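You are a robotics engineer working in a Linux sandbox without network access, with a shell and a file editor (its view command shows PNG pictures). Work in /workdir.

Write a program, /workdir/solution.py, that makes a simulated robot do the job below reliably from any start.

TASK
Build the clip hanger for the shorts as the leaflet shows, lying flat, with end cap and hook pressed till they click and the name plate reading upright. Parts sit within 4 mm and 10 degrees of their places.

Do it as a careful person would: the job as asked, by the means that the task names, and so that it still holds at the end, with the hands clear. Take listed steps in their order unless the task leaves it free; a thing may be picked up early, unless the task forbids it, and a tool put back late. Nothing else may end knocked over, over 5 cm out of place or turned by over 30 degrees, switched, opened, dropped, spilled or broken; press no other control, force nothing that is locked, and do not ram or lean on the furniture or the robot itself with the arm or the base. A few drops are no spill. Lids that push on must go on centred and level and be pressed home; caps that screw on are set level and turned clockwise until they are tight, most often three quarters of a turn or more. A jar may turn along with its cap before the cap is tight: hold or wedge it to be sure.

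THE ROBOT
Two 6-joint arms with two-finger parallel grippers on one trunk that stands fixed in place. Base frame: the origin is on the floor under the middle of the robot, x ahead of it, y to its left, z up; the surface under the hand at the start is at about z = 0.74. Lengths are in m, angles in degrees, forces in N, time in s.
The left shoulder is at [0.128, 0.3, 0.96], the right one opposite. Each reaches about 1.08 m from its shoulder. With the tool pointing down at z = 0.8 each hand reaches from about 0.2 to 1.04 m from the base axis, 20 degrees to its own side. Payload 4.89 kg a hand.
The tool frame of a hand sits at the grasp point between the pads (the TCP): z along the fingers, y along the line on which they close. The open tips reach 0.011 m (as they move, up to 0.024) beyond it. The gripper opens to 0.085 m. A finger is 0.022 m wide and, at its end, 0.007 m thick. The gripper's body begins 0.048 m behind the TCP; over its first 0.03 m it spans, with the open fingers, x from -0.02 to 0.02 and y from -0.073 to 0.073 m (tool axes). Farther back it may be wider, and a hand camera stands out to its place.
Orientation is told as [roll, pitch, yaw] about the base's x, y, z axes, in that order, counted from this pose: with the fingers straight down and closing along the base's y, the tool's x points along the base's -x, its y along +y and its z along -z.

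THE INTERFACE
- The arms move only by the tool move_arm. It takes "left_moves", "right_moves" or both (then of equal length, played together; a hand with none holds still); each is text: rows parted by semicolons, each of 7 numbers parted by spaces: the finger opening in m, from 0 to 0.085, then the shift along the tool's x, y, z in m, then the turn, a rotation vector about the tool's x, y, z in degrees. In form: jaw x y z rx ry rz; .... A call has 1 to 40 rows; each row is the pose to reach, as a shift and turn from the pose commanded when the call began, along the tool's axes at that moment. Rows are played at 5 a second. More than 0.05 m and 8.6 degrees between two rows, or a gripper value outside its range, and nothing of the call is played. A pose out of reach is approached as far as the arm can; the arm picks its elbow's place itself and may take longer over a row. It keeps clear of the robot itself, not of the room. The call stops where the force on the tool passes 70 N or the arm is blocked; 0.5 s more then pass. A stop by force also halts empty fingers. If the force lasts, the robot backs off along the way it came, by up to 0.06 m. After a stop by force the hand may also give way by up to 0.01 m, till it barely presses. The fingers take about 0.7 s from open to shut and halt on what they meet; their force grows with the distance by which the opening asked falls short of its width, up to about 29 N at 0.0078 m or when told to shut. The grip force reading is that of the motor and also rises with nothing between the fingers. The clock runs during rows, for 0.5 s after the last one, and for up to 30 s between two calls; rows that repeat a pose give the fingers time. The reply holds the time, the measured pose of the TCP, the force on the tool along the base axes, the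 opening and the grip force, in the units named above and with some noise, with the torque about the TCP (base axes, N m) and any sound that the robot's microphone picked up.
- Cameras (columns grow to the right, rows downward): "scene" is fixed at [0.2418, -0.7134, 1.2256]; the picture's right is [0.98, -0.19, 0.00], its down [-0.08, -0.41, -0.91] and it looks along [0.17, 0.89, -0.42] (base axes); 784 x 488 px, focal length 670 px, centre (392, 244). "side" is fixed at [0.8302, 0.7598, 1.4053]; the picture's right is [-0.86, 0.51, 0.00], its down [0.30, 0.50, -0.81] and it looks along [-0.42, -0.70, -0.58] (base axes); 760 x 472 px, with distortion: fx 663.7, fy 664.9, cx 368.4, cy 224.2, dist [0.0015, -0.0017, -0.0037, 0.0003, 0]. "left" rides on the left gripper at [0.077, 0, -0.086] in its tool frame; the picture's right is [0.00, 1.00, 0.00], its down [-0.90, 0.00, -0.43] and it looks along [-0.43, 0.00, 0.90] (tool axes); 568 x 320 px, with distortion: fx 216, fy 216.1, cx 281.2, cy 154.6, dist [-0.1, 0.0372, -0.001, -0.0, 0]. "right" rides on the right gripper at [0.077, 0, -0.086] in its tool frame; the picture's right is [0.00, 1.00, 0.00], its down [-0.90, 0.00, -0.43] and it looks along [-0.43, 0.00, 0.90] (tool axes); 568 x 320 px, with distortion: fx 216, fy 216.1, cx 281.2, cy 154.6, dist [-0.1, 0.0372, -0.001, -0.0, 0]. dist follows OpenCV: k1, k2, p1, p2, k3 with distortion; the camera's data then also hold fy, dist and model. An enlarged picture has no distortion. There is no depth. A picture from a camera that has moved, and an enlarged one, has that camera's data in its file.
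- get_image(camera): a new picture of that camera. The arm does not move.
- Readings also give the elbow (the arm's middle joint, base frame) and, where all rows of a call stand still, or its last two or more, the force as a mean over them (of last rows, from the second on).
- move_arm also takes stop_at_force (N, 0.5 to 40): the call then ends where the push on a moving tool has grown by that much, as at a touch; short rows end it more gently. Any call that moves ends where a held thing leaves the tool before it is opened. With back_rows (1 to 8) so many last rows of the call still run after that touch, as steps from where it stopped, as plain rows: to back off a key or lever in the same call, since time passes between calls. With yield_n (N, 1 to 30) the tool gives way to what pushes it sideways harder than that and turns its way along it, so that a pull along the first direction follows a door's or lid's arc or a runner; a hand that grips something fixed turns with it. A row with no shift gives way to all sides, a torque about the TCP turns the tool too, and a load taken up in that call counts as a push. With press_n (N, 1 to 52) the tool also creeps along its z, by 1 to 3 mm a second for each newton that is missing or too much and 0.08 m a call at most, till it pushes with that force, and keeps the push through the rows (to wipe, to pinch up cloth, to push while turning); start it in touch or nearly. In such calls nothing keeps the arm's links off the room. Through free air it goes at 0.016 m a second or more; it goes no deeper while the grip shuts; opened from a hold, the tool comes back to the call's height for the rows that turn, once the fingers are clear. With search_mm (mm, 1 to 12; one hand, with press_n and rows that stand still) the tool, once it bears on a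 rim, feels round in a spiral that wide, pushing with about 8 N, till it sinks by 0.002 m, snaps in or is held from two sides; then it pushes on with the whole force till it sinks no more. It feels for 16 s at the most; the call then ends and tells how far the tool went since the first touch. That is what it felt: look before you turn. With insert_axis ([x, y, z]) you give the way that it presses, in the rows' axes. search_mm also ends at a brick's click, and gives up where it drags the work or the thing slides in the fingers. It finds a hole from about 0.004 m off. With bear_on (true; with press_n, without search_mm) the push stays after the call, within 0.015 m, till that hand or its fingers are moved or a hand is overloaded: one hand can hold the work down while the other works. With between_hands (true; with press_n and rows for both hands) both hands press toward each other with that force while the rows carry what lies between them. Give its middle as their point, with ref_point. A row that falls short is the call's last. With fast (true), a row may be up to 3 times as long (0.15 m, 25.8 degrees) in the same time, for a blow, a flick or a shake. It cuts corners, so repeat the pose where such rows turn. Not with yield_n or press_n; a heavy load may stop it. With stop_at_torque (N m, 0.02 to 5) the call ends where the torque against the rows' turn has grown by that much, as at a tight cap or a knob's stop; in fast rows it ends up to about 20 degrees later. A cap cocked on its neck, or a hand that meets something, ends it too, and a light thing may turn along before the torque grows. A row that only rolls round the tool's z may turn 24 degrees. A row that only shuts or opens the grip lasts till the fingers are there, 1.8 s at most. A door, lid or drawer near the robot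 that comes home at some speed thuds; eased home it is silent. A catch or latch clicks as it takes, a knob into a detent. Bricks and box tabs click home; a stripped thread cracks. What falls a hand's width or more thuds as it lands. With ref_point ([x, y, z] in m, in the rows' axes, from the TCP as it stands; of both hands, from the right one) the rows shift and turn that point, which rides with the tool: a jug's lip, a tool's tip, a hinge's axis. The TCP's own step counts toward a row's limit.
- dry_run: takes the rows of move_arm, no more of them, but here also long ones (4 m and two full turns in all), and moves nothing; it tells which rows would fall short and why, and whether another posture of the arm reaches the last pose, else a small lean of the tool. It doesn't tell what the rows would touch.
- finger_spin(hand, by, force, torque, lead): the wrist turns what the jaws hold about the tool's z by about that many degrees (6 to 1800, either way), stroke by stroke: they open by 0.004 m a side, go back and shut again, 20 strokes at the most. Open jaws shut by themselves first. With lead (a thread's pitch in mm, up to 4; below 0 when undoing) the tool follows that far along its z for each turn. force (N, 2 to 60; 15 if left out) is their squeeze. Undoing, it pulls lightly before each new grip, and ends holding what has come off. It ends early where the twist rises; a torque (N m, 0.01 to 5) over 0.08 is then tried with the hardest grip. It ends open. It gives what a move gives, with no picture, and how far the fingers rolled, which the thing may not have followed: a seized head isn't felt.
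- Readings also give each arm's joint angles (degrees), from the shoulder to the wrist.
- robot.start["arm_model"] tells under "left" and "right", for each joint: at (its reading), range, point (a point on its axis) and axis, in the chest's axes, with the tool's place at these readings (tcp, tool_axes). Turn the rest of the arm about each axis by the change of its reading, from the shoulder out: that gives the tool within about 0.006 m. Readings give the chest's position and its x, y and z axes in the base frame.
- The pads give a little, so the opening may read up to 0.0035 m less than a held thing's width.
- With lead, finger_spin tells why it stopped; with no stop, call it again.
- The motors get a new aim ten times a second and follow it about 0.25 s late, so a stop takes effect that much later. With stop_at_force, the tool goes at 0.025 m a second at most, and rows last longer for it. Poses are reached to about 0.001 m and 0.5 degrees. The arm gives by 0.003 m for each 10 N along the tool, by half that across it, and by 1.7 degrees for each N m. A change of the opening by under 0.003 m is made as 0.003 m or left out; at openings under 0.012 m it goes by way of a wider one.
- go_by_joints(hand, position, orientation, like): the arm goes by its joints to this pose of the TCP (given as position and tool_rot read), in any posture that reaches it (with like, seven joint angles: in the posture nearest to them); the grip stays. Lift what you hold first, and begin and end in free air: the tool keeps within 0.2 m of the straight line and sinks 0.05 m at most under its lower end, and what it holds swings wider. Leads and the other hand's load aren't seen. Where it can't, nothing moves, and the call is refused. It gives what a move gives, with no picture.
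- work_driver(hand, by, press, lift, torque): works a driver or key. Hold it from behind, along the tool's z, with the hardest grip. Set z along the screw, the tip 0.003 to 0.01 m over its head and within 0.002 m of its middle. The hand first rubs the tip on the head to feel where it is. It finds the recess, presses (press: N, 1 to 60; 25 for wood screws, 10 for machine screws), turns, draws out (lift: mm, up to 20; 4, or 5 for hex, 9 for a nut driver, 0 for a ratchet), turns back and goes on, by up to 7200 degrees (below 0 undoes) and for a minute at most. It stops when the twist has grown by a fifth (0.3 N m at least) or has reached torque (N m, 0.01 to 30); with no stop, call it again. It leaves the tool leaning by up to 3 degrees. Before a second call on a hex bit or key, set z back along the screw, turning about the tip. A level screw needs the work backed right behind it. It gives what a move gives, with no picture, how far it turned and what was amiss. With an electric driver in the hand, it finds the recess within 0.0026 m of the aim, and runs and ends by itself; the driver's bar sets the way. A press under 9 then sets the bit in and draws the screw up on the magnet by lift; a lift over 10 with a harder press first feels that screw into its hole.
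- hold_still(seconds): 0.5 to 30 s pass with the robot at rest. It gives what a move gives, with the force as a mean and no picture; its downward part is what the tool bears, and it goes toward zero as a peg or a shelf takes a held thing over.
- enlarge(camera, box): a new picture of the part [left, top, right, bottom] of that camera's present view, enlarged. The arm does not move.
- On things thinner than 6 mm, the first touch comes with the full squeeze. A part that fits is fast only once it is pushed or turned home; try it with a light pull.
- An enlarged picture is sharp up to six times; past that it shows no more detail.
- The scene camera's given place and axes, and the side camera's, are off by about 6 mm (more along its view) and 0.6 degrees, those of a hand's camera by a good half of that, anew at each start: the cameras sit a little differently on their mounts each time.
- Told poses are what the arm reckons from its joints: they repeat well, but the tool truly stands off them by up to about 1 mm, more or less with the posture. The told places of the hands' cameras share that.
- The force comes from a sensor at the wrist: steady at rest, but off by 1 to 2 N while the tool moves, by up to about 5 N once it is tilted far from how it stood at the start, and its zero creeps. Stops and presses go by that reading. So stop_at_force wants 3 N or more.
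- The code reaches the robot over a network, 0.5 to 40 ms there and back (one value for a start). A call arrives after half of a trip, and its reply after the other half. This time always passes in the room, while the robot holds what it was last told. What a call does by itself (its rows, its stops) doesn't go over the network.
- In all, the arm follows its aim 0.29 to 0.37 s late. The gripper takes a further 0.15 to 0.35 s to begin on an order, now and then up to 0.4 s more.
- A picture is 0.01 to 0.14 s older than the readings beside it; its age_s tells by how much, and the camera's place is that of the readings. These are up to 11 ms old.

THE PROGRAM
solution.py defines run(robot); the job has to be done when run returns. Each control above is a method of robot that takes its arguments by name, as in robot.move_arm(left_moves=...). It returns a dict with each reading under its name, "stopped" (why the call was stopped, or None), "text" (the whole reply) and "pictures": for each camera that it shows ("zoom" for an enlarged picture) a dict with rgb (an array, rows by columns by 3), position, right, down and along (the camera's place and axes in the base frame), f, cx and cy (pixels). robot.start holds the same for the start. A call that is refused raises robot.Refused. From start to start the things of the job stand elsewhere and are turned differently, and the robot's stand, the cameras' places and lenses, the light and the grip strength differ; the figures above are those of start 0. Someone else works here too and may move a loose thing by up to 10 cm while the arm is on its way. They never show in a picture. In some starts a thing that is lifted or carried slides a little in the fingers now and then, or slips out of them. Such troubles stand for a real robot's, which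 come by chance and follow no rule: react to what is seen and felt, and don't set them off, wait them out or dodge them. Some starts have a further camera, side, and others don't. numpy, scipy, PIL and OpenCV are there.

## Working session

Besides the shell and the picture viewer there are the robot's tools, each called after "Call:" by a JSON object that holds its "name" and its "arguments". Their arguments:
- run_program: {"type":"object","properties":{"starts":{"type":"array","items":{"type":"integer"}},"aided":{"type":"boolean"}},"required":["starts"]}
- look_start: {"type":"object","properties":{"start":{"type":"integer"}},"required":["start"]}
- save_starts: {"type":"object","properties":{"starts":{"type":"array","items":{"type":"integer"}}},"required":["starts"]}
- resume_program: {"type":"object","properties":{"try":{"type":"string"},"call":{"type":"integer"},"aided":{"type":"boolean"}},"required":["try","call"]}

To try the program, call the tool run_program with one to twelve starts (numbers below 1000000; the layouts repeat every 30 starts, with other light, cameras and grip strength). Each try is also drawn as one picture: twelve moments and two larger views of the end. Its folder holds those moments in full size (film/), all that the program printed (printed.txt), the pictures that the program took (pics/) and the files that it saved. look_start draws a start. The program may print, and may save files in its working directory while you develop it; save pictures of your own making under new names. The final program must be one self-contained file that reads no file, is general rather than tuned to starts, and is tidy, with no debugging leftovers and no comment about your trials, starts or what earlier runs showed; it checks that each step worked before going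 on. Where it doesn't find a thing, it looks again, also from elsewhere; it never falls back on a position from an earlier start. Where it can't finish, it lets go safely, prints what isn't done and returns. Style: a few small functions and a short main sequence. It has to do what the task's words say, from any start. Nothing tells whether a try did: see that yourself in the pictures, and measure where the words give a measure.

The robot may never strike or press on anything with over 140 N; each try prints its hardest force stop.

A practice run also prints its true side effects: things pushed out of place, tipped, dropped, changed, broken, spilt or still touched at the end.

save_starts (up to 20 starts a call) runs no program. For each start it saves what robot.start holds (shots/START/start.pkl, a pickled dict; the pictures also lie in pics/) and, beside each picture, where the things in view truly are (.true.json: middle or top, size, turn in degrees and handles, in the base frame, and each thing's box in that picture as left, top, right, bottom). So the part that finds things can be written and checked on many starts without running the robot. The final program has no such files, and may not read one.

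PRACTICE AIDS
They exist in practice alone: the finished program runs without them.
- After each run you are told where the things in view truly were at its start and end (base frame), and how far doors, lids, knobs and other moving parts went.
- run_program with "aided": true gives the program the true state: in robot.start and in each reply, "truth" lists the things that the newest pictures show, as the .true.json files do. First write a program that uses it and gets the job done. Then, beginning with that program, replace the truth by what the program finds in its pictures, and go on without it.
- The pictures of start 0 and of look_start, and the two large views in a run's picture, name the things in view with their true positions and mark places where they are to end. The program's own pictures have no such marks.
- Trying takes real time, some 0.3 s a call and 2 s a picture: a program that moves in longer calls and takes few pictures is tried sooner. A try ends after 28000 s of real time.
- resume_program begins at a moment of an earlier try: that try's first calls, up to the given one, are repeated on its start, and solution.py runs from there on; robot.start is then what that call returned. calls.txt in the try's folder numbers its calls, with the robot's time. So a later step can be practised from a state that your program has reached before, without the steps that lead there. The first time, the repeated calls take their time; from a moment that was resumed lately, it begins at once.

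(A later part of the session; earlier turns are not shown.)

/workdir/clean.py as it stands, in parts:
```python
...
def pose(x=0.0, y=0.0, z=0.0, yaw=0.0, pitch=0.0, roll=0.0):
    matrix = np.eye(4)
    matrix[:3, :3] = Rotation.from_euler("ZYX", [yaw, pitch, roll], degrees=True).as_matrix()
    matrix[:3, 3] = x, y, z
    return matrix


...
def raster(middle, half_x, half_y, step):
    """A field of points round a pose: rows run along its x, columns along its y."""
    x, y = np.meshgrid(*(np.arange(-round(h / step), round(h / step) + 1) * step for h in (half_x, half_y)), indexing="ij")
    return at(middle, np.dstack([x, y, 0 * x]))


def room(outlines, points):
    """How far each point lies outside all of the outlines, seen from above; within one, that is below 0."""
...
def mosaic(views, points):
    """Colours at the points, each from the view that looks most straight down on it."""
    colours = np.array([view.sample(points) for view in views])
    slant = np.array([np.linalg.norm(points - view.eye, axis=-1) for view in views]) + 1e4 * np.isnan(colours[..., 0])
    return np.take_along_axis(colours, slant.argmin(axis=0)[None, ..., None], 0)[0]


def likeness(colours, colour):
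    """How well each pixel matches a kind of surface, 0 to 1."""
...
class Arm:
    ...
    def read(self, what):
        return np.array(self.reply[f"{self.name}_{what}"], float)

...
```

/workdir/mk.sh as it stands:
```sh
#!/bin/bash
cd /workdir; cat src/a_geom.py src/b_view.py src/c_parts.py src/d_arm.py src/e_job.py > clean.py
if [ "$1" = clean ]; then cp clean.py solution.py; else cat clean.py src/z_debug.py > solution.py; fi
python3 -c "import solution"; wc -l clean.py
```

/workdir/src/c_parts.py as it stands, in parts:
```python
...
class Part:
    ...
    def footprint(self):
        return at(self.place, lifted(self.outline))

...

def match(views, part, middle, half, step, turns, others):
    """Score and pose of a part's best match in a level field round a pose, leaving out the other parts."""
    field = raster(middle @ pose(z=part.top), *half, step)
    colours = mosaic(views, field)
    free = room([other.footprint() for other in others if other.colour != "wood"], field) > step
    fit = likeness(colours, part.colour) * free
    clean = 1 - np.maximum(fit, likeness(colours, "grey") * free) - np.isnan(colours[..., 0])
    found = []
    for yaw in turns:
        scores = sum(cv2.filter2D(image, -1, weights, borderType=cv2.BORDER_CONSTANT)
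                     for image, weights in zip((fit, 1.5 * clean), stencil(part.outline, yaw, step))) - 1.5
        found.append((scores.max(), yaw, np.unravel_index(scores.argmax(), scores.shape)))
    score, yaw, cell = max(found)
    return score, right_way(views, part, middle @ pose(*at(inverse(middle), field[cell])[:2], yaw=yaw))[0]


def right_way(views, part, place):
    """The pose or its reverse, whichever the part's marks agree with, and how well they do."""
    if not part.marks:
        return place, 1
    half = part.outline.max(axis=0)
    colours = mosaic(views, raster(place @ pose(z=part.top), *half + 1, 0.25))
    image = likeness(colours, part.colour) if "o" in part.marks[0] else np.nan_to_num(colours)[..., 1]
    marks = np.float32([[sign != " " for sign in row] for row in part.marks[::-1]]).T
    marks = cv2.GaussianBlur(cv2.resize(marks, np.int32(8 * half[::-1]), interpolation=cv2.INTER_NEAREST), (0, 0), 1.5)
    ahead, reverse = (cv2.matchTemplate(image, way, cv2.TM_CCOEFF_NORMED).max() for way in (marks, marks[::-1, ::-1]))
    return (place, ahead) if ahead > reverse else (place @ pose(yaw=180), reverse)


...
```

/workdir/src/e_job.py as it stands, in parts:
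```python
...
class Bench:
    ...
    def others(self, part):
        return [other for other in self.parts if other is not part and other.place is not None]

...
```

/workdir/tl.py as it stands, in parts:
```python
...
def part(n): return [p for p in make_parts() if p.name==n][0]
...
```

```bash
cd /workdir && cat src/e_job.py src/z_debug.py
```

```text
# ---------------------------------------------------------------- the work place

class Bench:
    """The two arms, and what they know of the parts."""

    def __init__(self, robot):
        self.arms = self.left, self.right = Arm(robot, "left"), Arm(robot, "right")
        self.troubles = Trouble, robot.Refused
        self.parts = make_parts()
        self.frame = self.parts[0]
        self.frame.seated = True
        self.rests = []         # outlines of the blocks under the rod and the hook

    def named(self, name):
        return next(part for part in self.parts if part.name == name)

    def loose(self):
        return [part for part in self.parts if not part.seated]

    def others(self, part):
        return [other for other in self.parts if other is not part and other.place is not None]

    def obstacles(self, part):
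        return [other.footprint() for other in self.others(part)] + self.rests * (part.colour != "metal")

    def seat(self, part):
        return self.frame.place @ part.seat

    def zone(self, part):
        return at(self.frame.place, lifted(part.zone))

    def settle(self, part, place):
        """Notes where a part is; what is built in goes with the frame."""
        part.place = place
        for other in self.parts[1:] if part is self.frame else ():
            if other.seated:
                other.place = self.seat(other)

    def alone(self, arm):
        """Gives an arm the whole mat to itself."""
        (self.left if arm is self.right else self.right).stand_by()
        return arm

    def nearest(self, part):
        """Both arms, that on the part's side first."""
        return self.arms if part.place[1, 3] > self.right.mat[1, 3] + 80 else self.arms[::-1]

    def clear(self):
        """Takes both hands off the work, an empty one first."""
        for arm in sorted(self.arms, key=lambda arm: arm.held):
            with suppress(*self.troubles):
                arm.withdraw()


def survey(bench, shift):
    """Looks over the whole mat for the frame and all that is not built in."""
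    views = [bench.alone(arm).look(arm.mat @ pose(x + shift, arm.side * 190 - shift), (135, 280), (-60, 0, 330))
             for arm in bench.arms for x in (-115, 115)]
    last = {part: part.place for part in bench.loose() if part.place is not None}
    for part in last:
        part.place = None
    for part in [bench.frame, *sorted(bench.loose(), key=lambda part: -np.ptp(part.outline))]:
        field = bench.right.mat @ pose(-10, 0, part.rise)
        score, place = match(views, part, field, (270, 460), 2, part.turns(4), bench.others(part))
        if part in last and np.linalg.norm((place - last[part])[:2, 3]) > np.ptp(part.outline):     # moved, or a likeness?
            there = match(views, part, last[part], abs(part.outline).max(axis=0) + 12, 2, [0], bench.others(part))
            place = there[1] if there[0] > score - 0.2 else place
        bench.settle(part, place)
    right, left = bench.named("right clip"), bench.named("left clip")
    if not right.seated and not left.seated and right.place[1, 3] > left.place[1, 3]:
        right.place, left.place = left.place, right.place
    if not bench.rests:
        bench.rests = [at(bench.named(name).place, lifted(box(x - 8, x + 8, -half, half)))
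                       for name, x, half in (("rod", 90, 14), ("rod", -100, 14), ("hook", -45, 13), ("hook", 31, 33))]


def find(bench, arm, part):
    """Measures a part from close by. Wire, which may lie on its rests or off them, is seen from two sides."""
    on_top = room(bench.obstacles(part), part.place[:3, 3]) < 0
    rise = part.seat[2, 3] + bench.frame.rise if part.seated else part.rise + 2 * bench.frame.rise * on_top
    spot = pose(*part.place[:2, 3], arm.mat[2, 3] + rise)
    half = abs(part.footprint() - spot[:3, 3]).max(axis=0)[:2] + 22
    height = max(150, half[0] / 0.38, half[1] / 1.05)
    sides = (0.3, -0.3) if part.colour == "metal" else (0,)
    views = [bench.alone(arm).look(spot, half, height * (part.place[:3, 1] * side + [0, 0, 1])) for side in sides]
    large = np.ptp(part.outline) > 100
    turns = numbers(part.place)[3] + np.arange(-10, 10.1, 1) if large else part.turns(1.5)
    score, place = match(views, part, spot, half, 1 if large else 0.5, turns, bench.others(part))
    place, share = refine(views, part, place)
    if part.colour == "metal":
        leaning, better = refine(views, part, place, level=False)
        if abs(at(leaning, lifted(part.outline))[:, 2] - spot[2, 3]).max() > 2.5:
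            place, share = leaning, better
    place, agreement = right_way(views, part, place)
    part.tipped = agreement < 0.35 if part.name == "name plate" else "clip" in part.name and max(score, share) < 0.75
    plain = score > 0.25 and share > 0.5 and not part.tipped
    askew = score > 0.35 and not part.seated and np.linalg.norm((place - spot)[:3, 3]) < 15
    if not plain and not askew:
        raise Trouble(f"the {part.name} is not where it was")
    if part.name == "cube":
        place = max((place @ pose(yaw=yaw) for yaw in (0, 90, 180, 270)),
                    key=lambda turned: room(bench.obstacles(part), at(turned, [(20, 8, 0), (8, 20, 0)])).min())
        sideways = spot @ pose(yaw=90 * arm.side)
        axis = hole_axis(arm.look(sideways, half, at(inverse(sideways) @ place, [70, 70, 150])), place)
        place, part.tipped = place @ pose(yaw=90 * axis), axis == 2
    bench.settle(part, place)


def check(bench, arm, part, slack):
    """Makes sure by a picture that a part lies in its seat, above all in line with the rod; else it counts as loose."""
    part.place, part.seated = bench.seat(part), True
    try:
        find(bench, arm, part)
        x, y, _, yaw = (numbers(inverse(bench.frame.place) @ part.place) - numbers(part.seat))[:4]
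        swing = abs(np.radians(wrap(yaw, part.period))) * abs(part.outline).max()
        if np.hypot(x, y / 2) + swing > slack or part.tipped:
            raise Trouble(f"the {part.name} is off its place")
    except bench.troubles:
        part.seated = False
        raise


# ---------------------------------------------------------------- handling

def best_grip(bench, arm, part, grips, goal):
    """Of these grips and their reverses, the one in reach that leaves fingers and wrist most room, and how much."""
    grips = [grip @ pose(yaw=flip) for grip in grips for flip in (0, 180)]
    fingers = [[(x, side * (part.span(grip) / 2 + y), 0) for x in range(-PAD, PAD + 1, 2) for y in (4, 9, 14) for side in (-1, 1)]
               for grip in grips]
    gaps = room(bench.obstacles(part), np.array([at(part.place @ grip, points) for grip, points in zip(grips, fingers)]))
    spare = np.array([170 - max(abs(arm.wrist(place @ grip)) for place in (part.place, goal)) for grip in grips])
    merits = np.minimum(gaps.min(axis=1), spare / 10).clip(max=3)
    for n in np.argsort(-merits, kind="stable"):
        if spare[n] > 0 and arm.can(part.place @ grips[n]):
            return grips[n], merits[n]
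    return None, 0


def take(arm, part, grip):
    """Grips a part where it was last seen. Gives the hand's pose in the part's axes."""
    arm.grasp(part.place @ grip, part.span(grip))
    arm.origin = arm.pose
    x, _, z = at(inverse(part.place @ grip), arm.measured()[:3, 3])
    return grip @ pose(x, 0, z)


def fetch(bench, arm, part):
    """Takes a part as it has to be held for its seat, first laying it elsewhere where that can't be done."""
    for _ in range(5):
        find(bench, arm, part)
        grip, merit = best_grip(bench, arm, part, [part.grip], bench.seat(part))
        leaning = part.colour != "metal" and part.overlap(bench.obstacles(part)) > 3
        if merit > 0 and not part.tipped and not leaning:
            return take(arm, part, grip)
        lay_aside(bench, part)
    raise Trouble(f"the {part.name} does not lie as it has to be taken")


def free_spot(bench, part):
    """The nearest pose on the mat at which a part and the fingers round it are in reach and in the way of nothing."""
    spots = raster(bench.right.mat, MAT[0] - 50, MAT[1] - 40, 10).reshape(-1, 3)
    half = abs(part.outline).max(axis=0) + [5, 20]
    cramped = [box(0, 270, -190, 300) * [1, arm.side] + arm.shoulder[:2] for arm in bench.arms]
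    taken = bench.obstacles(part) + [bench.zone(other) for other in bench.loose()] + cramped
    gaps = room(taken, spots[:, None] + raster(pose(yaw=90), *half, 5).reshape(-1, 3)).min(axis=1)
    return spots[np.argmax(50 * np.minimum(gaps, 15) - np.linalg.norm(spots - part.place[:3, 3], axis=1))][:2]


def lay_aside(bench, part):
    """Lays a part on a free spot with an arm that can take it, and rolls it over on the way if it has tipped."""
    size = abs(part.outline).max()
    along = sorted(np.linspace(-1, 1, 9) * min(size, 45), key=lambda x: abs(x - part.grip[0, 3]))
    grips = [pose(x, 0, 3 - part.rise) for x in along if cv2.pointPolygonTest(np.float32(part.outline), (x, 0), True) > -1]
    grips += [nudge @ pose(z=3 - part.rise, yaw=90) for nudge in pattern(y=5, yaw=12) if size < 30]
    for arm in bench.nearest(part):
        find(bench, arm, part)
        way = 1 if part.place[1, 0] > 0 else -1
        spot = pose(*free_spot(bench, part), arm.mat[2, 3] + part.rise, 90 * way)
        grip, _ = best_grip(bench, arm, part, [pose(z=2, yaw=90, pitch=35 * way)] * bool(part.tipped) + grips, spot)
        if grip is not None:
            hand = spot @ take(arm, part, grip) @ pose(pitch=-2 * numbers(grip)[4])
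            for place in (arm.pose, hand):
                arm.reach(pose(z=CARRY) @ place)
            arm.put_down(hand)
            return bench.settle(part, spot)
    raise Trouble(f"neither hand can take the {part.name}")


def make_room(bench, part):
    """Lays aside the loose parts that are in the way of fitting this one."""
    for other in bench.loose():
        if other is not part and other.overlap([bench.zone(part)]) > 0:
            lay_aside(bench, other)


def pattern(**steps):
    """Nudges that try no change of pose, then steps either way in two of its numbers."""
    counts = sorted(((a, b) for a in range(-2, 3) for b in range(-2, 3) if a * a + b * b <= 5), key=np.linalg.norm)
    return [pose(**{name: step * n for (name, step), n in zip(steps.items(), count)}) for count in counts]


def feel_in(arm, start, goal, nudges):
    """Moves the load from one pose of the hand to another; where it meets an edge, backs off and tries beside it."""
    way = (goal - start)[:3, 3] / np.linalg.norm((goal - start)[:3, 3])
    for nudge in nudges:
        short = max(0, (goal - arm.pose)[:3, 3] @ way)
        arm.reach(pose(*-short * way) @ goal @ nudge)
        if not arm.move(goal @ nudge, step=5, stop_at_force=5):
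            return nudge
        arm.reach(pose(*-3 * way) @ arm.pose)
    arm.reach(start, step=10)
    raise Trouble("the part does not go in")


def press(arm, start, goal):
    """Feels the load onto its hole or pin, and presses it on till it clicks."""
    way = (goal - start)[:3, 3] / np.linalg.norm((goal - start)[:3, 3])
    goal = goal @ feel_in(arm, start, pose(*-5 * way) @ goal, pattern(y=1.5, z=1.5))
    for depth in range(-2, 36, 2):
        stopped = arm.move(pose(*depth * way) @ goal, step=2, loaded=True)
        if "snap" in arm.reply.get("heard", ""):
            return arm.move(pose(*2 * way) @ goal, step=2, loaded=True)
        if stopped or abs(arm.read("force") @ way) > 32:
            break
    arm.move(start, step=2, loaded=True)
    raise Trouble("the part did not click")


# ---------------------------------------------------------------- the leaflet's steps

def set_in(bench, part):
    """Sets the sleeve, a clip, the cube or the name plate down in its seat; from right beside it, slides it there."""
    arm = bench.nearest(part)[0]
    find(bench, arm, bench.frame)
    hand = bench.seat(part) @ fetch(bench, arm, part)
    if np.linalg.norm(numbers(inverse(arm.pose) @ hand)) < 8:
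        arm.move(pose(z=1) @ hand, step=2, stop_at_force=5)
    else:
        arm.travel(pose(z=15) @ hand, rest=2)
        early = 1.5 if part.seat[2, 3] else 7
        hand = hand @ feel_in(arm, arm.pose, pose(z=early) @ hand, pattern(x=0.8, y=0.8))
    arm.put_down(hand)
    check(bench, arm, part, 1.6)


def thread(bench, rod):
    """Slides the rod in from the right while the left hand holds the frame down: by its middle, then by its head."""
    arm, helper = bench.right, bench.left
    find(bench, arm, bench.frame)
    for part in bench.parts[1:4]:
        check(bench, arm, part, 2.2)
    middle, head = fetch(bench, arm, rod), pose(-163.5, 0, -5.5)
    outside = bench.seat(rod) @ pose(-325)
    halfway, nearly, home = (bench.seat(rod) @ pose(x, z=1.2) for x in (-121, -4, 2))     # the head clears the mat
    arm.travel(outside @ middle)
    helper.lower(bench.frame.place @ pose(-20, 144, 11), jaw=0, rest=3)
    helper.move(helper.pose, press_n=12, bear_on=True, rest=5)
    arm.lower(outside @ middle, rest=2)
    feel_in(arm, outside @ middle, halfway @ middle, pattern(yaw=0.5, pitch=0.5))
    arm.release()
    arm.grasp(pose(z=-1.2) @ halfway @ head, 14)
    try:
        nudge = feel_in(arm, halfway @ head, nearly @ head, pattern(yaw=0.35, pitch=0.35))
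    except Trouble:
        arm.release()
        arm.grasp(halfway @ middle, rod.width)
        arm.reach(outside @ middle, step=10)
        raise
    arm.move(home @ head @ nudge, step=2, stop_at_force=4)
    rod.seated = True
    arm.release()
    helper.rise()


def press_cap(bench, cap):
    """Presses the end cap on while the right fingers stand behind the rod's head."""
    arm, helper = bench.left, bench.right
    find(bench, arm, bench.frame)
    grip = fetch(bench, arm, cap)
    start = bench.seat(cap) @ pose(17) @ grip
    arm.travel(start)
    helper.lower(bench.frame.place @ pose(-40, -189, -5.5, 90), jaw=0, rest=3)
    helper.move(bench.frame.place @ pose(-40, -183, -5.5, 90), step=2, stop_at_force=5)
    arm.lower(start, rest=2)
    press(arm, start, bench.seat(cap) @ grip)
    cap.seated = True
    arm.release()
    helper.reach(helper.pose @ pose(-3))
    helper.rise()


def press_hook(bench, hook):
    """Presses the hook in through the cube while the right fingers back the frame from inside."""
    arm, helper = bench.left, bench.right
    find(bench, arm, bench.frame)
    check(bench, arm, bench.named("cube"), 2.2)
    grip = fetch(bench, arm, hook)
    start = bench.seat(hook) @ pose(37) @ grip
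    arm.travel(start)
    helper.lower(bench.frame.place @ pose(-7, 0, -0.5, pitch=-30), jaw=35)
    helper.move(bench.frame.place @ pose(-2.5, 0, -0.5, pitch=-30), step=2, stop_at_force=5)
    arm.lower(start, rest=2)
    press(arm, start, bench.seat(hook) @ grip)
    hook.seated = True
    arm.release()
    helper.reach(bench.frame.place @ pose(-6, 0, -0.5, pitch=-30))
    helper.rise()


def build(bench):
    """Fits part after part. After trouble it puts back what it holds, looks again and goes on from what it sees."""
    steps = {"rod": thread, "end cap": press_cap, "hook": press_hook}
    failures = Counter()
    while bench.loose() and max(failures.values(), default=0) < 6:
        try:
            survey(bench, 25 * (sum(failures.values()) % 3))
            for part in bench.loose():
                make_room(bench, part)
                steps.get(part.name, set_in)(bench, part)
        except bench.troubles as trouble:
            print(f"Looking again: {trouble}")
            bench.clear()
            due = bench.loose()[0]
            failures[due] += 1
            if failures[due] == 3 and not bench.named("rod").seated:
                for part in bench.parts[1:]:        # what only lies in the frame may be in the way: set it in anew
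                    part.seated = False


def run(robot):
    bench = Bench(robot)
    try:
        mat = bench.alone(bench.right).find_mat()
        for arm in bench.arms:
            bench.alone(arm).calibrate(mat)
        build(bench)
    except bench.troubles as trouble:
        print(f"Stopped: {trouble}")
    bench.clear()
    missing = ", ".join(part.name for part in bench.loose())
    print(f"Not fitted: {missing}" if missing else "The hanger is built.")

# ================= debugging aids (not part of the final program)
import pickle, time, traceback
np.set_printoptions(suppress=True, precision=1, linewidth=200)
NAME={'frame':'wooden hanger frame','sleeve':'non-slip sleeve','rod':'hanger rod','right clip':'waistband clip','left clip':'waistband clip','hook':'swivel hook','end cap':'rod end cap','cube':'size cube','name plate':'name plate'}
LOG={'finds':[],'truth':{}}
VERBOSE=True
import builtins
def print(*a):
    with open('debug.txt','a') as f: builtins.print(*a,file=f)
    if str(a[0]).startswith(('Looking','Stopped','Not fitted','The hanger','Letting','real','Traceback')): builtins.print(*a)
def _note(r):
    if isinstance(r,dict) and r.get('truth'):
        LOG['last']=r['truth']
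def _true(part,truth):
    c=[t for t in truth if t['name']==NAME[part.name]]
    if not c: return None
    return min(c,key=lambda t:np.linalg.norm(np.array(t['centre'][:2])*1000-part.place[:2,3]))
def _tstr(t): return 'unseen' if t is None else f"{np.array(t['centre'])*1000} yaw {t['yaw']} tilt {t['tilt']} z {np.array(t['foot_top_z'])*1000}"
_move=Arm.move
def move(self,goal,**k):
    r=_move(self,goal,**k); _note(self.reply); LOG['n']=LOG.get('n',0)+1
    e=numbers(inverse(goal)@self.measured())
    if r or k.get('loaded') or 'heard' in self.reply or 'press_n' in k or (VERBOSE and ('stop_at_force' in k or k.get('jaw')==0)):
        print(f"      t{self.reply['t']:.0f} {self.name} {numbers(goal)} err {np.array2string(e,precision=2)} F {self.read('force')} w {self.opening():.1f} {self.reply.get('heard','')} {str(r)[:70] if r else ''}")
    return r
Arm.move=move
_pic=Arm.picture
def picture(self,points):
    rb=self.robot
    class R:
        def enlarge(_,**k):
            r=rb.enlarge(**k); _note(r); LOG.setdefault('pics',[]).append((r['pictures']['zoom'],self.mount)); return r
    self.robot=R()
    try: return _pic(self,points)
    finally: self.robot=rb
Arm.picture=picture
_match,_refine=match,refine
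def match(*a):
    r=_match(*a); LOG['score']=r[0]
    if a[4]==2: print(f'   survey {a[1].name} {r[0]:.2f} {numbers(r[1])[[0,1,3]]}')
    return r
_rw=right_way
def right_way(*a):
    r=_rw(*a); LOG["agree"]=r[1]; return r
def refine(*a,**k):
    r=_refine(*a,**k); LOG.setdefault('ref',[]).append(r); return r
_find=find
def find(bench,arm,part):
    LOG['ref']=[]; n=len(LOG.get('pics',[])); before=part.place
    try: _find(bench,arm,part)
    finally:
        t=_true(part,LOG.get('last',[]))
        print(f"  find {part.name} ({arm.name}) pic {n} sc {LOG.get("score",0):.2f} ag {LOG.get("agree",0):.2f}{" TIPPED" if part.tipped else ""}",*[f'{numbers(p)} {s:.2f}' for p,s in LOG['ref']],'| true',_tstr(t), '| seat err', numbers(inverse(bench.frame.place@part.seat)@part.place)[[0,1,3]] if part.seated and part is not bench.frame else '')
        LOG['finds'].append((part.name,arm.name,n,len(LOG.get('pics',[])),before,part.place,arm.mat,t,part.seated,[(o.name,o.place) for o in bench.others(part)]))
_cal=Arm.calibrate
def calibrate(self,mat):
    _cal(self,mat); print(self.name,'mount',np.round(numbers(self.mount),2).tolist(),'mat',np.round(numbers(self.mat),2).tolist())
Arm.calibrate=calibrate
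def _wrap(name):
    f=globals()[name]
    def g(bench,*a):
        p=[x for x in a if isinstance(x,Part)]
        print(f"{name} {p[0].name if p else ''} t={bench.right.reply['t']:.0f}/{bench.left.reply['t']:.0f}")
        return f(bench,*a)
    globals()[name]=g
for n in ('set_in','thread','press_cap','press_hook','lay_aside','survey'): _wrap(n)
_run=run
def run(robot):
    t0=time.time()
    try: _run(robot)
    except Exception: print(traceback.format_exc()[-600:]); builtins.print(traceback.format_exc()[-400:])
    print('real',round(time.time()-t0),'moves',LOG.get('n'),'pics',len(LOG.get('pics',[])))
    pickle.dump(LOG,open('log.pkl','wb'))
```

```bash
cd /workdir && mkdir -p old/v29 && cp src/*.py old/v29/ && python3 - <<'EOF'
import re
p='src/c_parts.py'; s=open(p).read()
s=s.replace('''def match(views, part, middle, half, step, turns, others):''','''def apart(others, points, gap):
    """Which points lie clear of these parts, leaving aside the frame, since things lie on it."""
    return room([other.footprint() for other in others if other.colour != "wood"], points) > gap


def match(views, part, middle, half, step, turns, others):''')
s=s.replace('''    free = room([other.footprint() for other in others if other.colour != "wood"], field) > step
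''','''    free = apart(others, field, step)
''')
s=s.replace('''yaw=yaw))[0]


def right_way(views, part, place):''','''yaw=yaw), others)[0]


def right_way(views, part, place, others):''')
s=s.replace('''    colours = mosaic(views, raster(place @ pose(z=part.top), *half + 1, 0.25))
    image = likeness(colours, part.colour) if "o" in part.marks[0] else np.nan_to_num(colours)[..., 1]
''','''    field = raster(place @ pose(z=part.top), *half + 1, 0.25)
    colours = mosaic(views, field)
    image = likeness(colours, part.colour) * apart(others, field, 2) if "o" in part.marks[0] else np.nan_to_num(colours)[..., 1]
''')
open(p,'w').write(s)
p='src/e_job.py'; s=open(p).read()
s=s.replace("place, agreement = right_way(views, part, place)","place, agreement = right_way(views, part, place, bench.others(part))")
s=s.replace("there[0] > score - 0.2 else","there[0] > max(score - 0.2, 0.5) else")
s=s.replace("max(failures.values(), default=0) < 6","max(failures.values(), default=0) < 9")
s=s.replace("if failures[due] == 3 and not","if failures[due] % 3 == 0 and not")
open(p,'w').write(s)
EOF
diff -r old/v29 src; ./mk.sh; ls; ls runs 2>/dev/null | tail -5
```

```text
diff -r old/v29/c_parts.py src/c_parts.py
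81a82,86
> def apart(others, points, gap):
>     """Which points lie clear of these parts, leaving aside the frame, since things lie on it."""
>     return room([other.footprint() for other in others if other.colour != "wood"], points) > gap
> 
> 
86c91
<     free = room([other.footprint() for other in others if other.colour != "wood"], field) > step
---
>     free = apart(others, field, step)
95c100
<     return score, right_way(views, part, middle @ pose(*at(inverse(middle), field[cell])[:2], yaw=yaw))[0]
---
>     return score, right_way(views, part, middle @ pose(*at(inverse(middle), field[cell])[:2], yaw=yaw), others)[0]
98c103
< def right_way(views, part, place):
---
> def right_way(views, part, place, others):
103,104c108,110
<     colours = mosaic(views, raster(place @ pose(z=part.top), *half + 1, 0.25))
<     image = likeness(colours, part.colour) if "o" in part.marks[0] else np.nan_to_num(colours)[..., 1]
---
>     field = raster(place @ pose(z=part.top), *half + 1, 0.25)
>     colours = mosaic(views, field)
>     image = likeness(colours, part.colour) * apart(others, field, 2) if "o" in part.marks[0] else np.nan_to_num(colours)[..., 1]
diff -r old/v29/e_job.py src/e_job.py
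68c68
<             place = there[1] if there[0] > score - 0.2 else place
---
>             place = there[1] if there[0] > max(score - 0.2, 0.5) else place
95c95
<     place, agreement = right_way(views, part, place)
---
>     place, agreement = right_way(views, part, place, bench.others(part))
315c315
<     while bench.loose() and max(failures.values(), default=0) < 6:
---
>     while bench.loose() and max(failures.values(), default=0) < 9:
326c326
<             if failures[due] == 3 and not bench.named("rod").seated:
---
>             if failures[due] % 3 == 0 and not bench.named("rod").seated:
880 clean.py
cal0_left.npy
cal0_right.npy
clean.py
gcal.py
gcal2.py
lib0.py
meas.py
meas2.py
mk.sh
mont.py
mp.py
old
pics
runs
shots
solution.py
src
start0
t1.py
t10.py
t11.py
t12.py
t13.py
t14.py
t15.py
t16.py
t17.py
t18.py
t19.py
t2.py
t20.py
t21.py
t22.py
t23.py
t24.py
t3.py
t4.py
t5.py
t6.py
t7.py
t8.py
t9.py
tl.py
029_start42
029_start43
029_start44
029_start46
029_start47
```

Call:
{"name": "run_program", "arguments": {"starts": [60,61,63,65,67,68,70,72,75,77,78,79], "aided": true}}

```text
start 60: the program ran to its end; ended at 463 s after 253 calls; force stops 0; side effects: none; picture: runs/030_start60/film.png
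truly, at the start (base frame, m): waistband clip middle [0.373, 0.288, 0.754], turned -163.0 degrees; waistband clip middle [0.226, -0.075, 0.754], turned 176.0 degrees; non-slip sleeve middle [0.317, 0.11, 0.754], turned 178.0 degrees; hanger rod middle [0.262, 0.06, 0.759], turned -180.0 degrees; size cube middle [0.41, -0.16, 0.754], turned -90.0 degrees; name plate middle [0.577, -0.215, 0.752], turned 149.0 degrees; rod end cap middle [0.322, 0.33, 0.753], turned 90.0 degrees; swivel hook middle [0.534, 0.32, 0.756], turned -90.0 degrees; clip hanger leaflet middle [0.771, 0.079, 0.873], turned -87.0 degrees; wooden hanger frame middle [0.44, 0.08, 0.754], turned -90.0 degrees; green project board middle [0.432, 0.08, 0.75], turned -90.0 degrees
truly, at the end (base frame, m): waistband clip middle [0.387, 0.201, 0.754], turned -90.0 degrees; waistband clip middle [0.389, -0.044, 0.754], turned -91.0 degrees; non-slip sleeve middle [0.398, 0.078, 0.754], turned -142.0 degrees; hanger rod middle [0.398, 0.074, 0.753], turned -180.0 degrees; size cube middle [0.496, 0.078, 0.754], turned -90.0 degrees; name plate middle [0.459, 0.078, 0.763], turned -90.0 degrees; rod end cap middle [0.398, 0.24, 0.753], turned 180.0 degrees; swivel hook middle [0.529, 0.077, 0.754], turned -90.0 degrees
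The hanger is built.
real 820 moves 194 pics 49

start 61: the program ran to its end; ended at 486 s after 260 calls; force stops 0; side effects: none; picture: runs/030_start61/film.png
truly, at the start (base frame, m): waistband clip middle [0.433, 0.311, 0.754], turned -167.0 degrees; waistband clip middle [0.389, -0.377, 0.752], turned -42.0 degrees; non-slip sleeve middle [0.367, 0.01, 0.754], turned 176.0 degrees; hanger rod middle [0.312, -0.039, 0.759], turned -180.0 degrees; size cube middle [0.46, -0.26, 0.754], turned -90.0 degrees; name plate middle [0.539, -0.333, 0.752], turned 133.0 degrees; rod end cap middle [0.372, 0.23, 0.753], turned 90.0 degrees; swivel hook middle [0.584, 0.22, 0.756], turned -90.0 degrees; clip hanger leaflet middle [0.815, 0.003, 0.873], turned -89.0 degrees; wooden hanger frame middle [0.49, -0.02, 0.754], turned -90.0 degrees; green project board middle [0.482, -0.02, 0.75], turned -90.0 degrees
truly, at the end (base frame, m): waistband clip middle [0.438, 0.1, 0.754], turned -90.0 degrees; waistband clip middle [0.437, -0.144, 0.754], turned -90.0 degrees; non-slip sleeve middle [0.447, -0.022, 0.754], turned -8.0 degrees; hanger rod middle [0.448, -0.024, 0.753], turned 180.0 degrees; size cube middle [0.547, -0.022, 0.754], turned -91.0 degrees; name plate middle [0.51, -0.021, 0.763], turned -90.0 degrees; rod end cap middle [0.449, 0.142, 0.753], turned 0.0 degrees; swivel hook middle [0.579, -0.022, 0.754], turned -90.0 degrees
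The hanger is built.
real 814 moves 201 pics 49

start 63: the program ran to its end; ended at 459 s after 254 calls; force stops 0; side effects: none; picture: runs/030_start63/film.png
truly, at the start (base frame, m): waistband clip middle [0.65, 0.167, 0.754], turned -15.0 degrees; waistband clip middle [0.513, -0.199, 0.754], turned -33.0 degrees; non-slip sleeve middle [0.367, 0.06, 0.754], turned -176.0 degrees; hanger rod middle [0.312, 0.01, 0.759], turned -180.0 degrees; size cube middle [0.46, -0.21, 0.754], turned -90.0 degrees; name plate middle [0.507, -0.305, 0.752], turned 16.0 degrees; rod end cap middle [0.372, 0.28, 0.753], turned 90.0 degrees; swivel hook middle [0.584, 0.27, 0.756], turned -90.0 degrees; clip hanger leaflet middle [0.825, 0.029, 0.873], turned -94.0 degrees; wooden hanger frame middle [0.49, 0.03, 0.754], turned -90.0 degrees; green project board middle [0.482, 0.03, 0.75], turned -90.0 degrees
truly, at the end (base frame, m): waistband clip middle [0.438, 0.15, 0.754], turned -90.0 degrees; waistband clip middle [0.437, -0.094, 0.754], turned -90.0 degrees; non-slip sleeve middle [0.447, 0.028, 0.754], turned -8.0 degrees; hanger rod middle [0.448, 0.026, 0.753], turned 180.0 degrees; size cube middle [0.547, 0.028, 0.754], turned 90.0 degrees; name plate middle [0.509, 0.028, 0.763], turned -90.0 degrees; rod end cap middle [0.448, 0.192, 0.753], turned 0.0 degrees; swivel hook middle [0.579, 0.028, 0.754], turned -90.0 degrees
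The hanger is built.
real 816 moves 195 pics 49

start 65: the program ran to its end; ended at 533 s after 290 calls; force stops 0; side effects: none; picture: runs/030_start65/film.png
truly, at the start (base frame, m): waistband clip middle [0.599, 0.293, 0.754], turned 57.0 degrees; waistband clip middle [0.524, -0.229, 0.754], turned -53.0 degrees; non-slip sleeve middle [0.317, 0.01, 0.754], turned 172.0 degrees; hanger rod middle [0.262, -0.04, 0.759], turned -180.0 degrees; size cube middle [0.41, -0.26, 0.754], turned -90.0 degrees; name plate middle [0.602, -0.178, 0.752], turned -139.0 degrees; rod end cap middle [0.322, 0.23, 0.753], turned 90.0 degrees; swivel hook middle [0.534, 0.22, 0.756], turned -90.0 degrees; wooden hanger frame middle [0.44, -0.02, 0.754], turned -90.0 degrees; clip hanger leaflet middle [0.766, -0.021, 0.873], turned -91.0 degrees; green project board middle [0.432, -0.02, 0.75], turned -90.0 degrees
truly, at the end (base frame, m): waistband clip middle [0.388, 0.101, 0.754], turned -90.0 degrees; waistband clip middle [0.388, -0.145, 0.754], turned -90.0 degrees; non-slip sleeve middle [0.398, -0.022, 0.754], turned -8.0 degrees; hanger rod middle [0.399, -0.025, 0.753], turned 0.0 degrees; size cube middle [0.498, -0.023, 0.754], turned 89.0 degrees; name plate middle [0.46, -0.023, 0.763], turned -90.0 degrees; rod end cap middle [0.399, 0.141, 0.753], turned 0.0 degrees; swivel hook middle [0.53, -0.023, 0.754], turned -90.0 degrees
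Looking again: the right hand missed its grip
The hanger is built.
real 887 moves 220 pics 57

start 67: the program ran to its end; ended at 496 s after 284 calls; force stops 0; side effects: none; picture: runs/030_start67/film.png
truly, at the start (base frame, m): waistband clip middle [0.54, 0.152, 0.754], turned 136.0 degrees; waistband clip middle [0.269, -0.271, 0.754], turned -5.0 degrees; non-slip sleeve middle [0.317, 0.06, 0.754], turned -177.0 degrees; hanger rod middle [0.262, 0.01, 0.759], turned -180.0 degrees; size cube middle [0.41, -0.21, 0.754], turned -90.0 degrees; name plate middle [0.352, -0.168, 0.752], turned 95.0 degrees; rod end cap middle [0.322, 0.28, 0.753], turned 90.0 degrees; swivel hook middle [0.534, 0.27, 0.756], turned -90.0 degrees; clip hanger leaflet middle [0.767, 0.038, 0.873], turned -90.0 degrees; wooden hanger frame middle [0.44, 0.03, 0.754], turned -90.0 degrees; green project board middle [0.432, 0.03, 0.75], turned -90.0 degrees
truly, at the end (base frame, m): waistband clip middle [0.387, 0.15, 0.754], turned -90.0 degrees; waistband clip middle [0.388, -0.095, 0.754], turned -90.0 degrees; non-slip sleeve middle [0.398, 0.028, 0.754], turned -8.0 degrees; hanger rod middle [0.398, 0.025, 0.753], turned -180.0 degrees; size cube middle [0.497, 0.028, 0.754], turned -90.0 degrees; name plate middle [0.46, 0.028, 0.763], turned -90.0 degrees; rod end cap middle [0.397, 0.191, 0.753], turned 0.0 degrees; swivel hook middle [0.53, 0.028, 0.754], turned -90.0 degrees
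The hanger is built.
real 871 moves 206 pics 51

start 68: the program ran to its end; ended at 562 s after 310 calls; force stops 0; side effects: none; picture: runs/030_start68/film.png
truly, at the start (base frame, m): waistband clip middle [0.321, 0.245, 0.754], turned 78.0 degrees; waistband clip middle [0.518, -0.263, 0.754], turned 106.0 degrees; non-slip sleeve middle [0.367, 0.06, 0.754], turned -179.0 degrees; hanger rod middle [0.312, 0.01, 0.759], turned -180.0 degrees; size cube middle [0.46, -0.21, 0.754], turned -90.0 degrees; name plate middle [0.643, -0.174, 0.752], turned 15.0 degrees; rod end cap middle [0.372, 0.28, 0.753], turned 90.0 degrees; swivel hook middle [0.584, 0.27, 0.756], turned -90.0 degrees; wooden hanger frame middle [0.49, 0.03, 0.754], turned -90.0 degrees; green project board middle [0.482, 0.03, 0.75], turned -90.0 degrees; clip hanger leaflet middle [0.813, 0.061, 0.873], turned -89.0 degrees
truly, at the end (base frame, m): waistband clip middle [0.434, 0.151, 0.754], turned -90.0 degrees; waistband clip middle [0.435, -0.093, 0.754], turned -90.0 degrees; non-slip sleeve middle [0.445, 0.029, 0.754], turned -7.0 degrees; hanger rod middle [0.445, 0.027, 0.753], turned -179.0 degrees; size cube middle [0.544, 0.03, 0.754], turned -90.0 degrees; name plate middle [0.507, 0.031, 0.763], turned -90.0 degrees; rod end cap middle [0.445, 0.193, 0.753], turned 180.0 degrees; swivel hook middle [0.577, 0.03, 0.754], turned -90.0 degrees
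Looking again: the part did not click
The hanger is built.
real 940 moves 241 pics 58

start 70: the program ran to its end; ended at 461 s after 255 calls; force stops 0; side effects: none; picture: runs/030_start70/film.png
truly, at the start (base frame, m): waistband clip middle [0.374, 0.336, 0.752], turned -35.0 degrees; waistband clip middle [0.469, -0.204, 0.754], turned -94.0 degrees; non-slip sleeve middle [0.367, 0.01, 0.754], turned 177.0 degrees; hanger rod middle [0.312, -0.04, 0.759], turned -180.0 degrees; size cube middle [0.46, -0.26, 0.754], turned -90.0 degrees; name plate middle [0.552, -0.232, 0.752], turned -123.0 degrees; rod end cap middle [0.372, 0.23, 0.753], turned 90.0 degrees; swivel hook middle [0.584, 0.22, 0.756], turned -90.0 degrees; clip hanger leaflet middle [0.823, -0.036, 0.873], turned -89.0 degrees; wooden hanger frame middle [0.49, -0.02, 0.754], turned -90.0 degrees; green project board middle [0.482, -0.02, 0.75], turned -90.0 degrees
truly, at the end (base frame, m): waistband clip middle [0.438, 0.1, 0.754], turned -90.0 degrees; waistband clip middle [0.437, -0.144, 0.754], turned -90.0 degrees; non-slip sleeve middle [0.447, -0.022, 0.754], turned -8.0 degrees; hanger rod middle [0.448, -0.023, 0.753], turned 180.0 degrees; size cube middle [0.547, -0.021, 0.754], turned 90.0 degrees; name plate middle [0.509, -0.021, 0.763], turned -90.0 degrees; rod end cap middle [0.449, 0.143, 0.753], turned 0.0 degrees; swivel hook middle [0.579, -0.022, 0.754], turned -90.0 degrees
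The hanger is built.
real 814 moves 196 pics 49

start 72: the program ran to its end; ended at 507 s after 274 calls; force stops 0; side effects: none; picture: runs/030_start72/film.png
truly, at the start (base frame, m): waistband clip middle [0.532, 0.301, 0.754], turned -91.0 degrees; waistband clip middle [0.642, -0.346, 0.754], turned 26.0 degrees; non-slip sleeve middle [0.417, 0.01, 0.754], turned 178.0 degrees; hanger rod middle [0.362, -0.04, 0.759], turned -180.0 degrees; size cube middle [0.51, -0.26, 0.754], turned -90.0 degrees; name plate middle [0.421, -0.158, 0.752], turned 169.0 degrees; rod end cap middle [0.422, 0.23, 0.753], turned 90.0 degrees; swivel hook middle [0.634, 0.22, 0.756], turned -90.0 degrees; clip hanger leaflet middle [0.86, -0.086, 0.873], turned -88.0 degrees; wooden hanger frame middle [0.54, -0.02, 0.754], turned -90.0 degrees; green project board middle [0.532, -0.02, 0.75], turned -90.0 degrees
truly, at the end (base frame, m): waistband clip middle [0.488, 0.101, 0.754], turned -90.0 degrees; waistband clip middle [0.488, -0.144, 0.754], turned -90.0 degrees; non-slip sleeve middle [0.498, -0.021, 0.754], turned -8.0 degrees; hanger rod middle [0.499, -0.024, 0.753], turned -180.0 degrees; size cube middle [0.598, -0.022, 0.754], turned -90.0 degrees; name plate middle [0.56, -0.021, 0.763], turned -90.0 degrees; rod end cap middle [0.499, 0.142, 0.753], turned 180.0 degrees; swivel hook middle [0.63, -0.022, 0.754], turned -90.0 degrees
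Looking again: the right hand missed its grip
The hanger is built.
real 838 moves 208 pics 55

start 75: the program ran to its end; ended at 519 s after 273 calls; force stops 0; side effects: none; picture: runs/030_start75/film.png
truly, at the start (base frame, m): waistband clip middle [0.777, 0.271, 0.754], turned 175.0 degrees; waistband clip middle [0.666, -0.352, 0.754], turned -76.0 degrees; non-slip sleeve middle [0.567, -0.04, 0.754], turned 180.0 degrees; hanger rod middle [0.512, -0.089, 0.759], turned -180.0 degrees; size cube middle [0.66, -0.31, 0.754], turned -90.0 degrees; name plate middle [0.593, -0.352, 0.752], turned 132.0 degrees; rod end cap middle [0.572, 0.18, 0.753], turned 90.0 degrees; swivel hook middle [0.784, 0.17, 0.756], turned -90.0 degrees; wooden hanger frame middle [0.69, -0.07, 0.754], turned -90.0 degrees; green project board middle [0.682, -0.07, 0.75], turned -90.0 degrees
truly, at the end (base frame, m): waistband clip middle [0.638, 0.05, 0.754], turned -90.0 degrees; waistband clip middle [0.637, -0.194, 0.754], turned -90.0 degrees; non-slip sleeve middle [0.648, -0.072, 0.754], turned -9.0 degrees; hanger rod middle [0.648, -0.075, 0.753], turned 180.0 degrees; size cube middle [0.747, -0.072, 0.754], turned 90.0 degrees; name plate middle [0.71, -0.072, 0.763], turned -90.0 degrees; rod end cap middle [0.649, 0.091, 0.753], turned 0.0 degrees; swivel hook middle [0.78, -0.072, 0.754], turned -90.0 degrees
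Looking again: the left clip is off its place
The hanger is built.
real 854 moves 206 pics 56

start 77: the program ran to its end; ended at 497 s after 265 calls; force stops 0; side effects: none; picture: runs/030_start77/film.png
truly, at the start (base frame, m): waistband clip middle [0.348, 0.126, 0.754], turned -42.0 degrees; waistband clip middle [0.564, -0.364, 0.754], turned 138.0 degrees; non-slip sleeve middle [0.367, -0.04, 0.754], turned -179.0 degrees; hanger rod middle [0.312, -0.09, 0.759], turned -180.0 degrees; size cube middle [0.46, -0.31, 0.754], turned -90.0 degrees; name plate middle [0.453, -0.247, 0.752], turned -169.0 degrees; rod end cap middle [0.372, 0.18, 0.753], turned 90.0 degrees; swivel hook middle [0.584, 0.17, 0.756], turned -90.0 degrees; clip hanger leaflet middle [0.802, -0.121, 0.873], turned -91.0 degrees; wooden hanger frame middle [0.49, -0.07, 0.754], turned -90.0 degrees; green project board middle [0.482, -0.07, 0.75], turned -90.0 degrees
truly, at the end (base frame, m): waistband clip middle [0.438, 0.05, 0.754], turned -90.0 degrees; waistband clip middle [0.437, -0.194, 0.754], turned -90.0 degrees; non-slip sleeve middle [0.448, -0.072, 0.754], turned -5.0 degrees; hanger rod middle [0.448, -0.075, 0.753], turned -180.0 degrees; size cube middle [0.547, -0.073, 0.754], turned 90.0 degrees; name plate middle [0.51, -0.072, 0.763], turned -90.0 degrees; rod end cap middle [0.449, 0.091, 0.753], turned 0.0 degrees; swivel hook middle [0.58, -0.073, 0.754], turned -90.0 degrees; blue denim shorts middle [0.517, 0.82, 0.745], its own corners (two of the hem, then the upper outer ends) [[0.755, 1.136, 0.753], [0.754, 0.504, 0.748], [0.276, 0.622, 0.747], [0.276, 1.015, 0.757]], the middle of its top edge [0.275, 0.82, 0.744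], 100% lying open
The hanger is built.
real 837 moves 204 pics 50

start 78: the program ran to its end; ended at 514 s after 287 calls; force stops 0; side effects: none; picture: runs/030_start78/film.png
truly, at the start (base frame, m): waistband clip middle [0.634, 0.322, 0.754], turned -82.0 degrees; waistband clip middle [0.528, -0.298, 0.754], turned 139.0 degrees; non-slip sleeve middle [0.367, 0.06, 0.754], turned -179.0 degrees; hanger rod middle [0.312, 0.01, 0.759], turned -180.0 degrees; size cube middle [0.46, -0.21, 0.754], turned -90.0 degrees; name plate middle [0.432, -0.296, 0.752], turned -174.0 degrees; rod end cap middle [0.372, 0.28, 0.753], turned 90.0 degrees; swivel hook middle [0.584, 0.27, 0.756], turned -90.0 degrees; wooden hanger frame middle [0.49, 0.03, 0.754], turned -90.0 degrees; green project board middle [0.482, 0.03, 0.75], turned -90.0 degrees; clip hanger leaflet middle [0.818, -0.011, 0.873], turned -85.0 degrees
truly, at the end (base frame, m): waistband clip middle [0.437, 0.151, 0.754], turned -90.0 degrees; waistband clip middle [0.439, -0.094, 0.754], turned -90.0 degrees; non-slip sleeve middle [0.448, 0.028, 0.754], turned -6.0 degrees; hanger rod middle [0.449, 0.025, 0.753], turned -180.0 degrees; size cube middle [0.548, 0.028, 0.754], turned -89.0 degrees; name plate middle [0.51, 0.028, 0.763], turned -90.0 degrees; rod end cap middle [0.448, 0.191, 0.753], turned 0.0 degrees; swivel hook middle [0.58, 0.028, 0.754], turned -90.0 degrees
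Looking again: the right hand missed its grip
The hanger is built.
real 864 moves 218 pics 56

start 79: the program ran to its end; ended at 492 s after 268 calls; force stops 0; side effects: none; picture: runs/030_start79/film.png
truly, at the start (base frame, m): waistband clip middle [0.664, 0.126, 0.754], turned 175.0 degrees; waistband clip middle [0.59, -0.294, 0.754], turned -68.0 degrees; non-slip sleeve middle [0.367, 0.01, 0.754], turned -176.0 degrees; hanger rod middle [0.312, -0.04, 0.759], turned -180.0 degrees; size cube middle [0.46, -0.26, 0.754], turned -90.0 degrees; name plate middle [0.428, -0.317, 0.752], turned -47.0 degrees; rod end cap middle [0.372, 0.23, 0.753], turned 90.0 degrees; swivel hook middle [0.584, 0.22, 0.756], turned -90.0 degrees; wooden hanger frame middle [0.49, -0.02, 0.754], turned -90.0 degrees; green project board middle [0.482, -0.02, 0.75], turned -90.0 degrees; clip hanger leaflet middle [0.819, 0.023, 0.873], turned -93.0 degrees
truly, at the end (base frame, m): waistband clip middle [0.438, 0.102, 0.754], turned -90.0 degrees; waistband clip middle [0.438, -0.142, 0.754], turned -90.0 degrees; non-slip sleeve middle [0.448, -0.02, 0.754], turned -6.0 degrees; hanger rod middle [0.448, -0.023, 0.753], turned -180.0 degrees; size cube middle [0.547, -0.02, 0.754], turned 90.0 degrees; name plate middle [0.51, -0.02, 0.763], turned -90.0 degrees; rod end cap middle [0.449, 0.143, 0.753], turned 180.0 degrees; swivel hook middle [0.58, -0.02, 0.754], turned -90.0 degrees
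The hanger is built.
real 812 moves 207 pics 50
```

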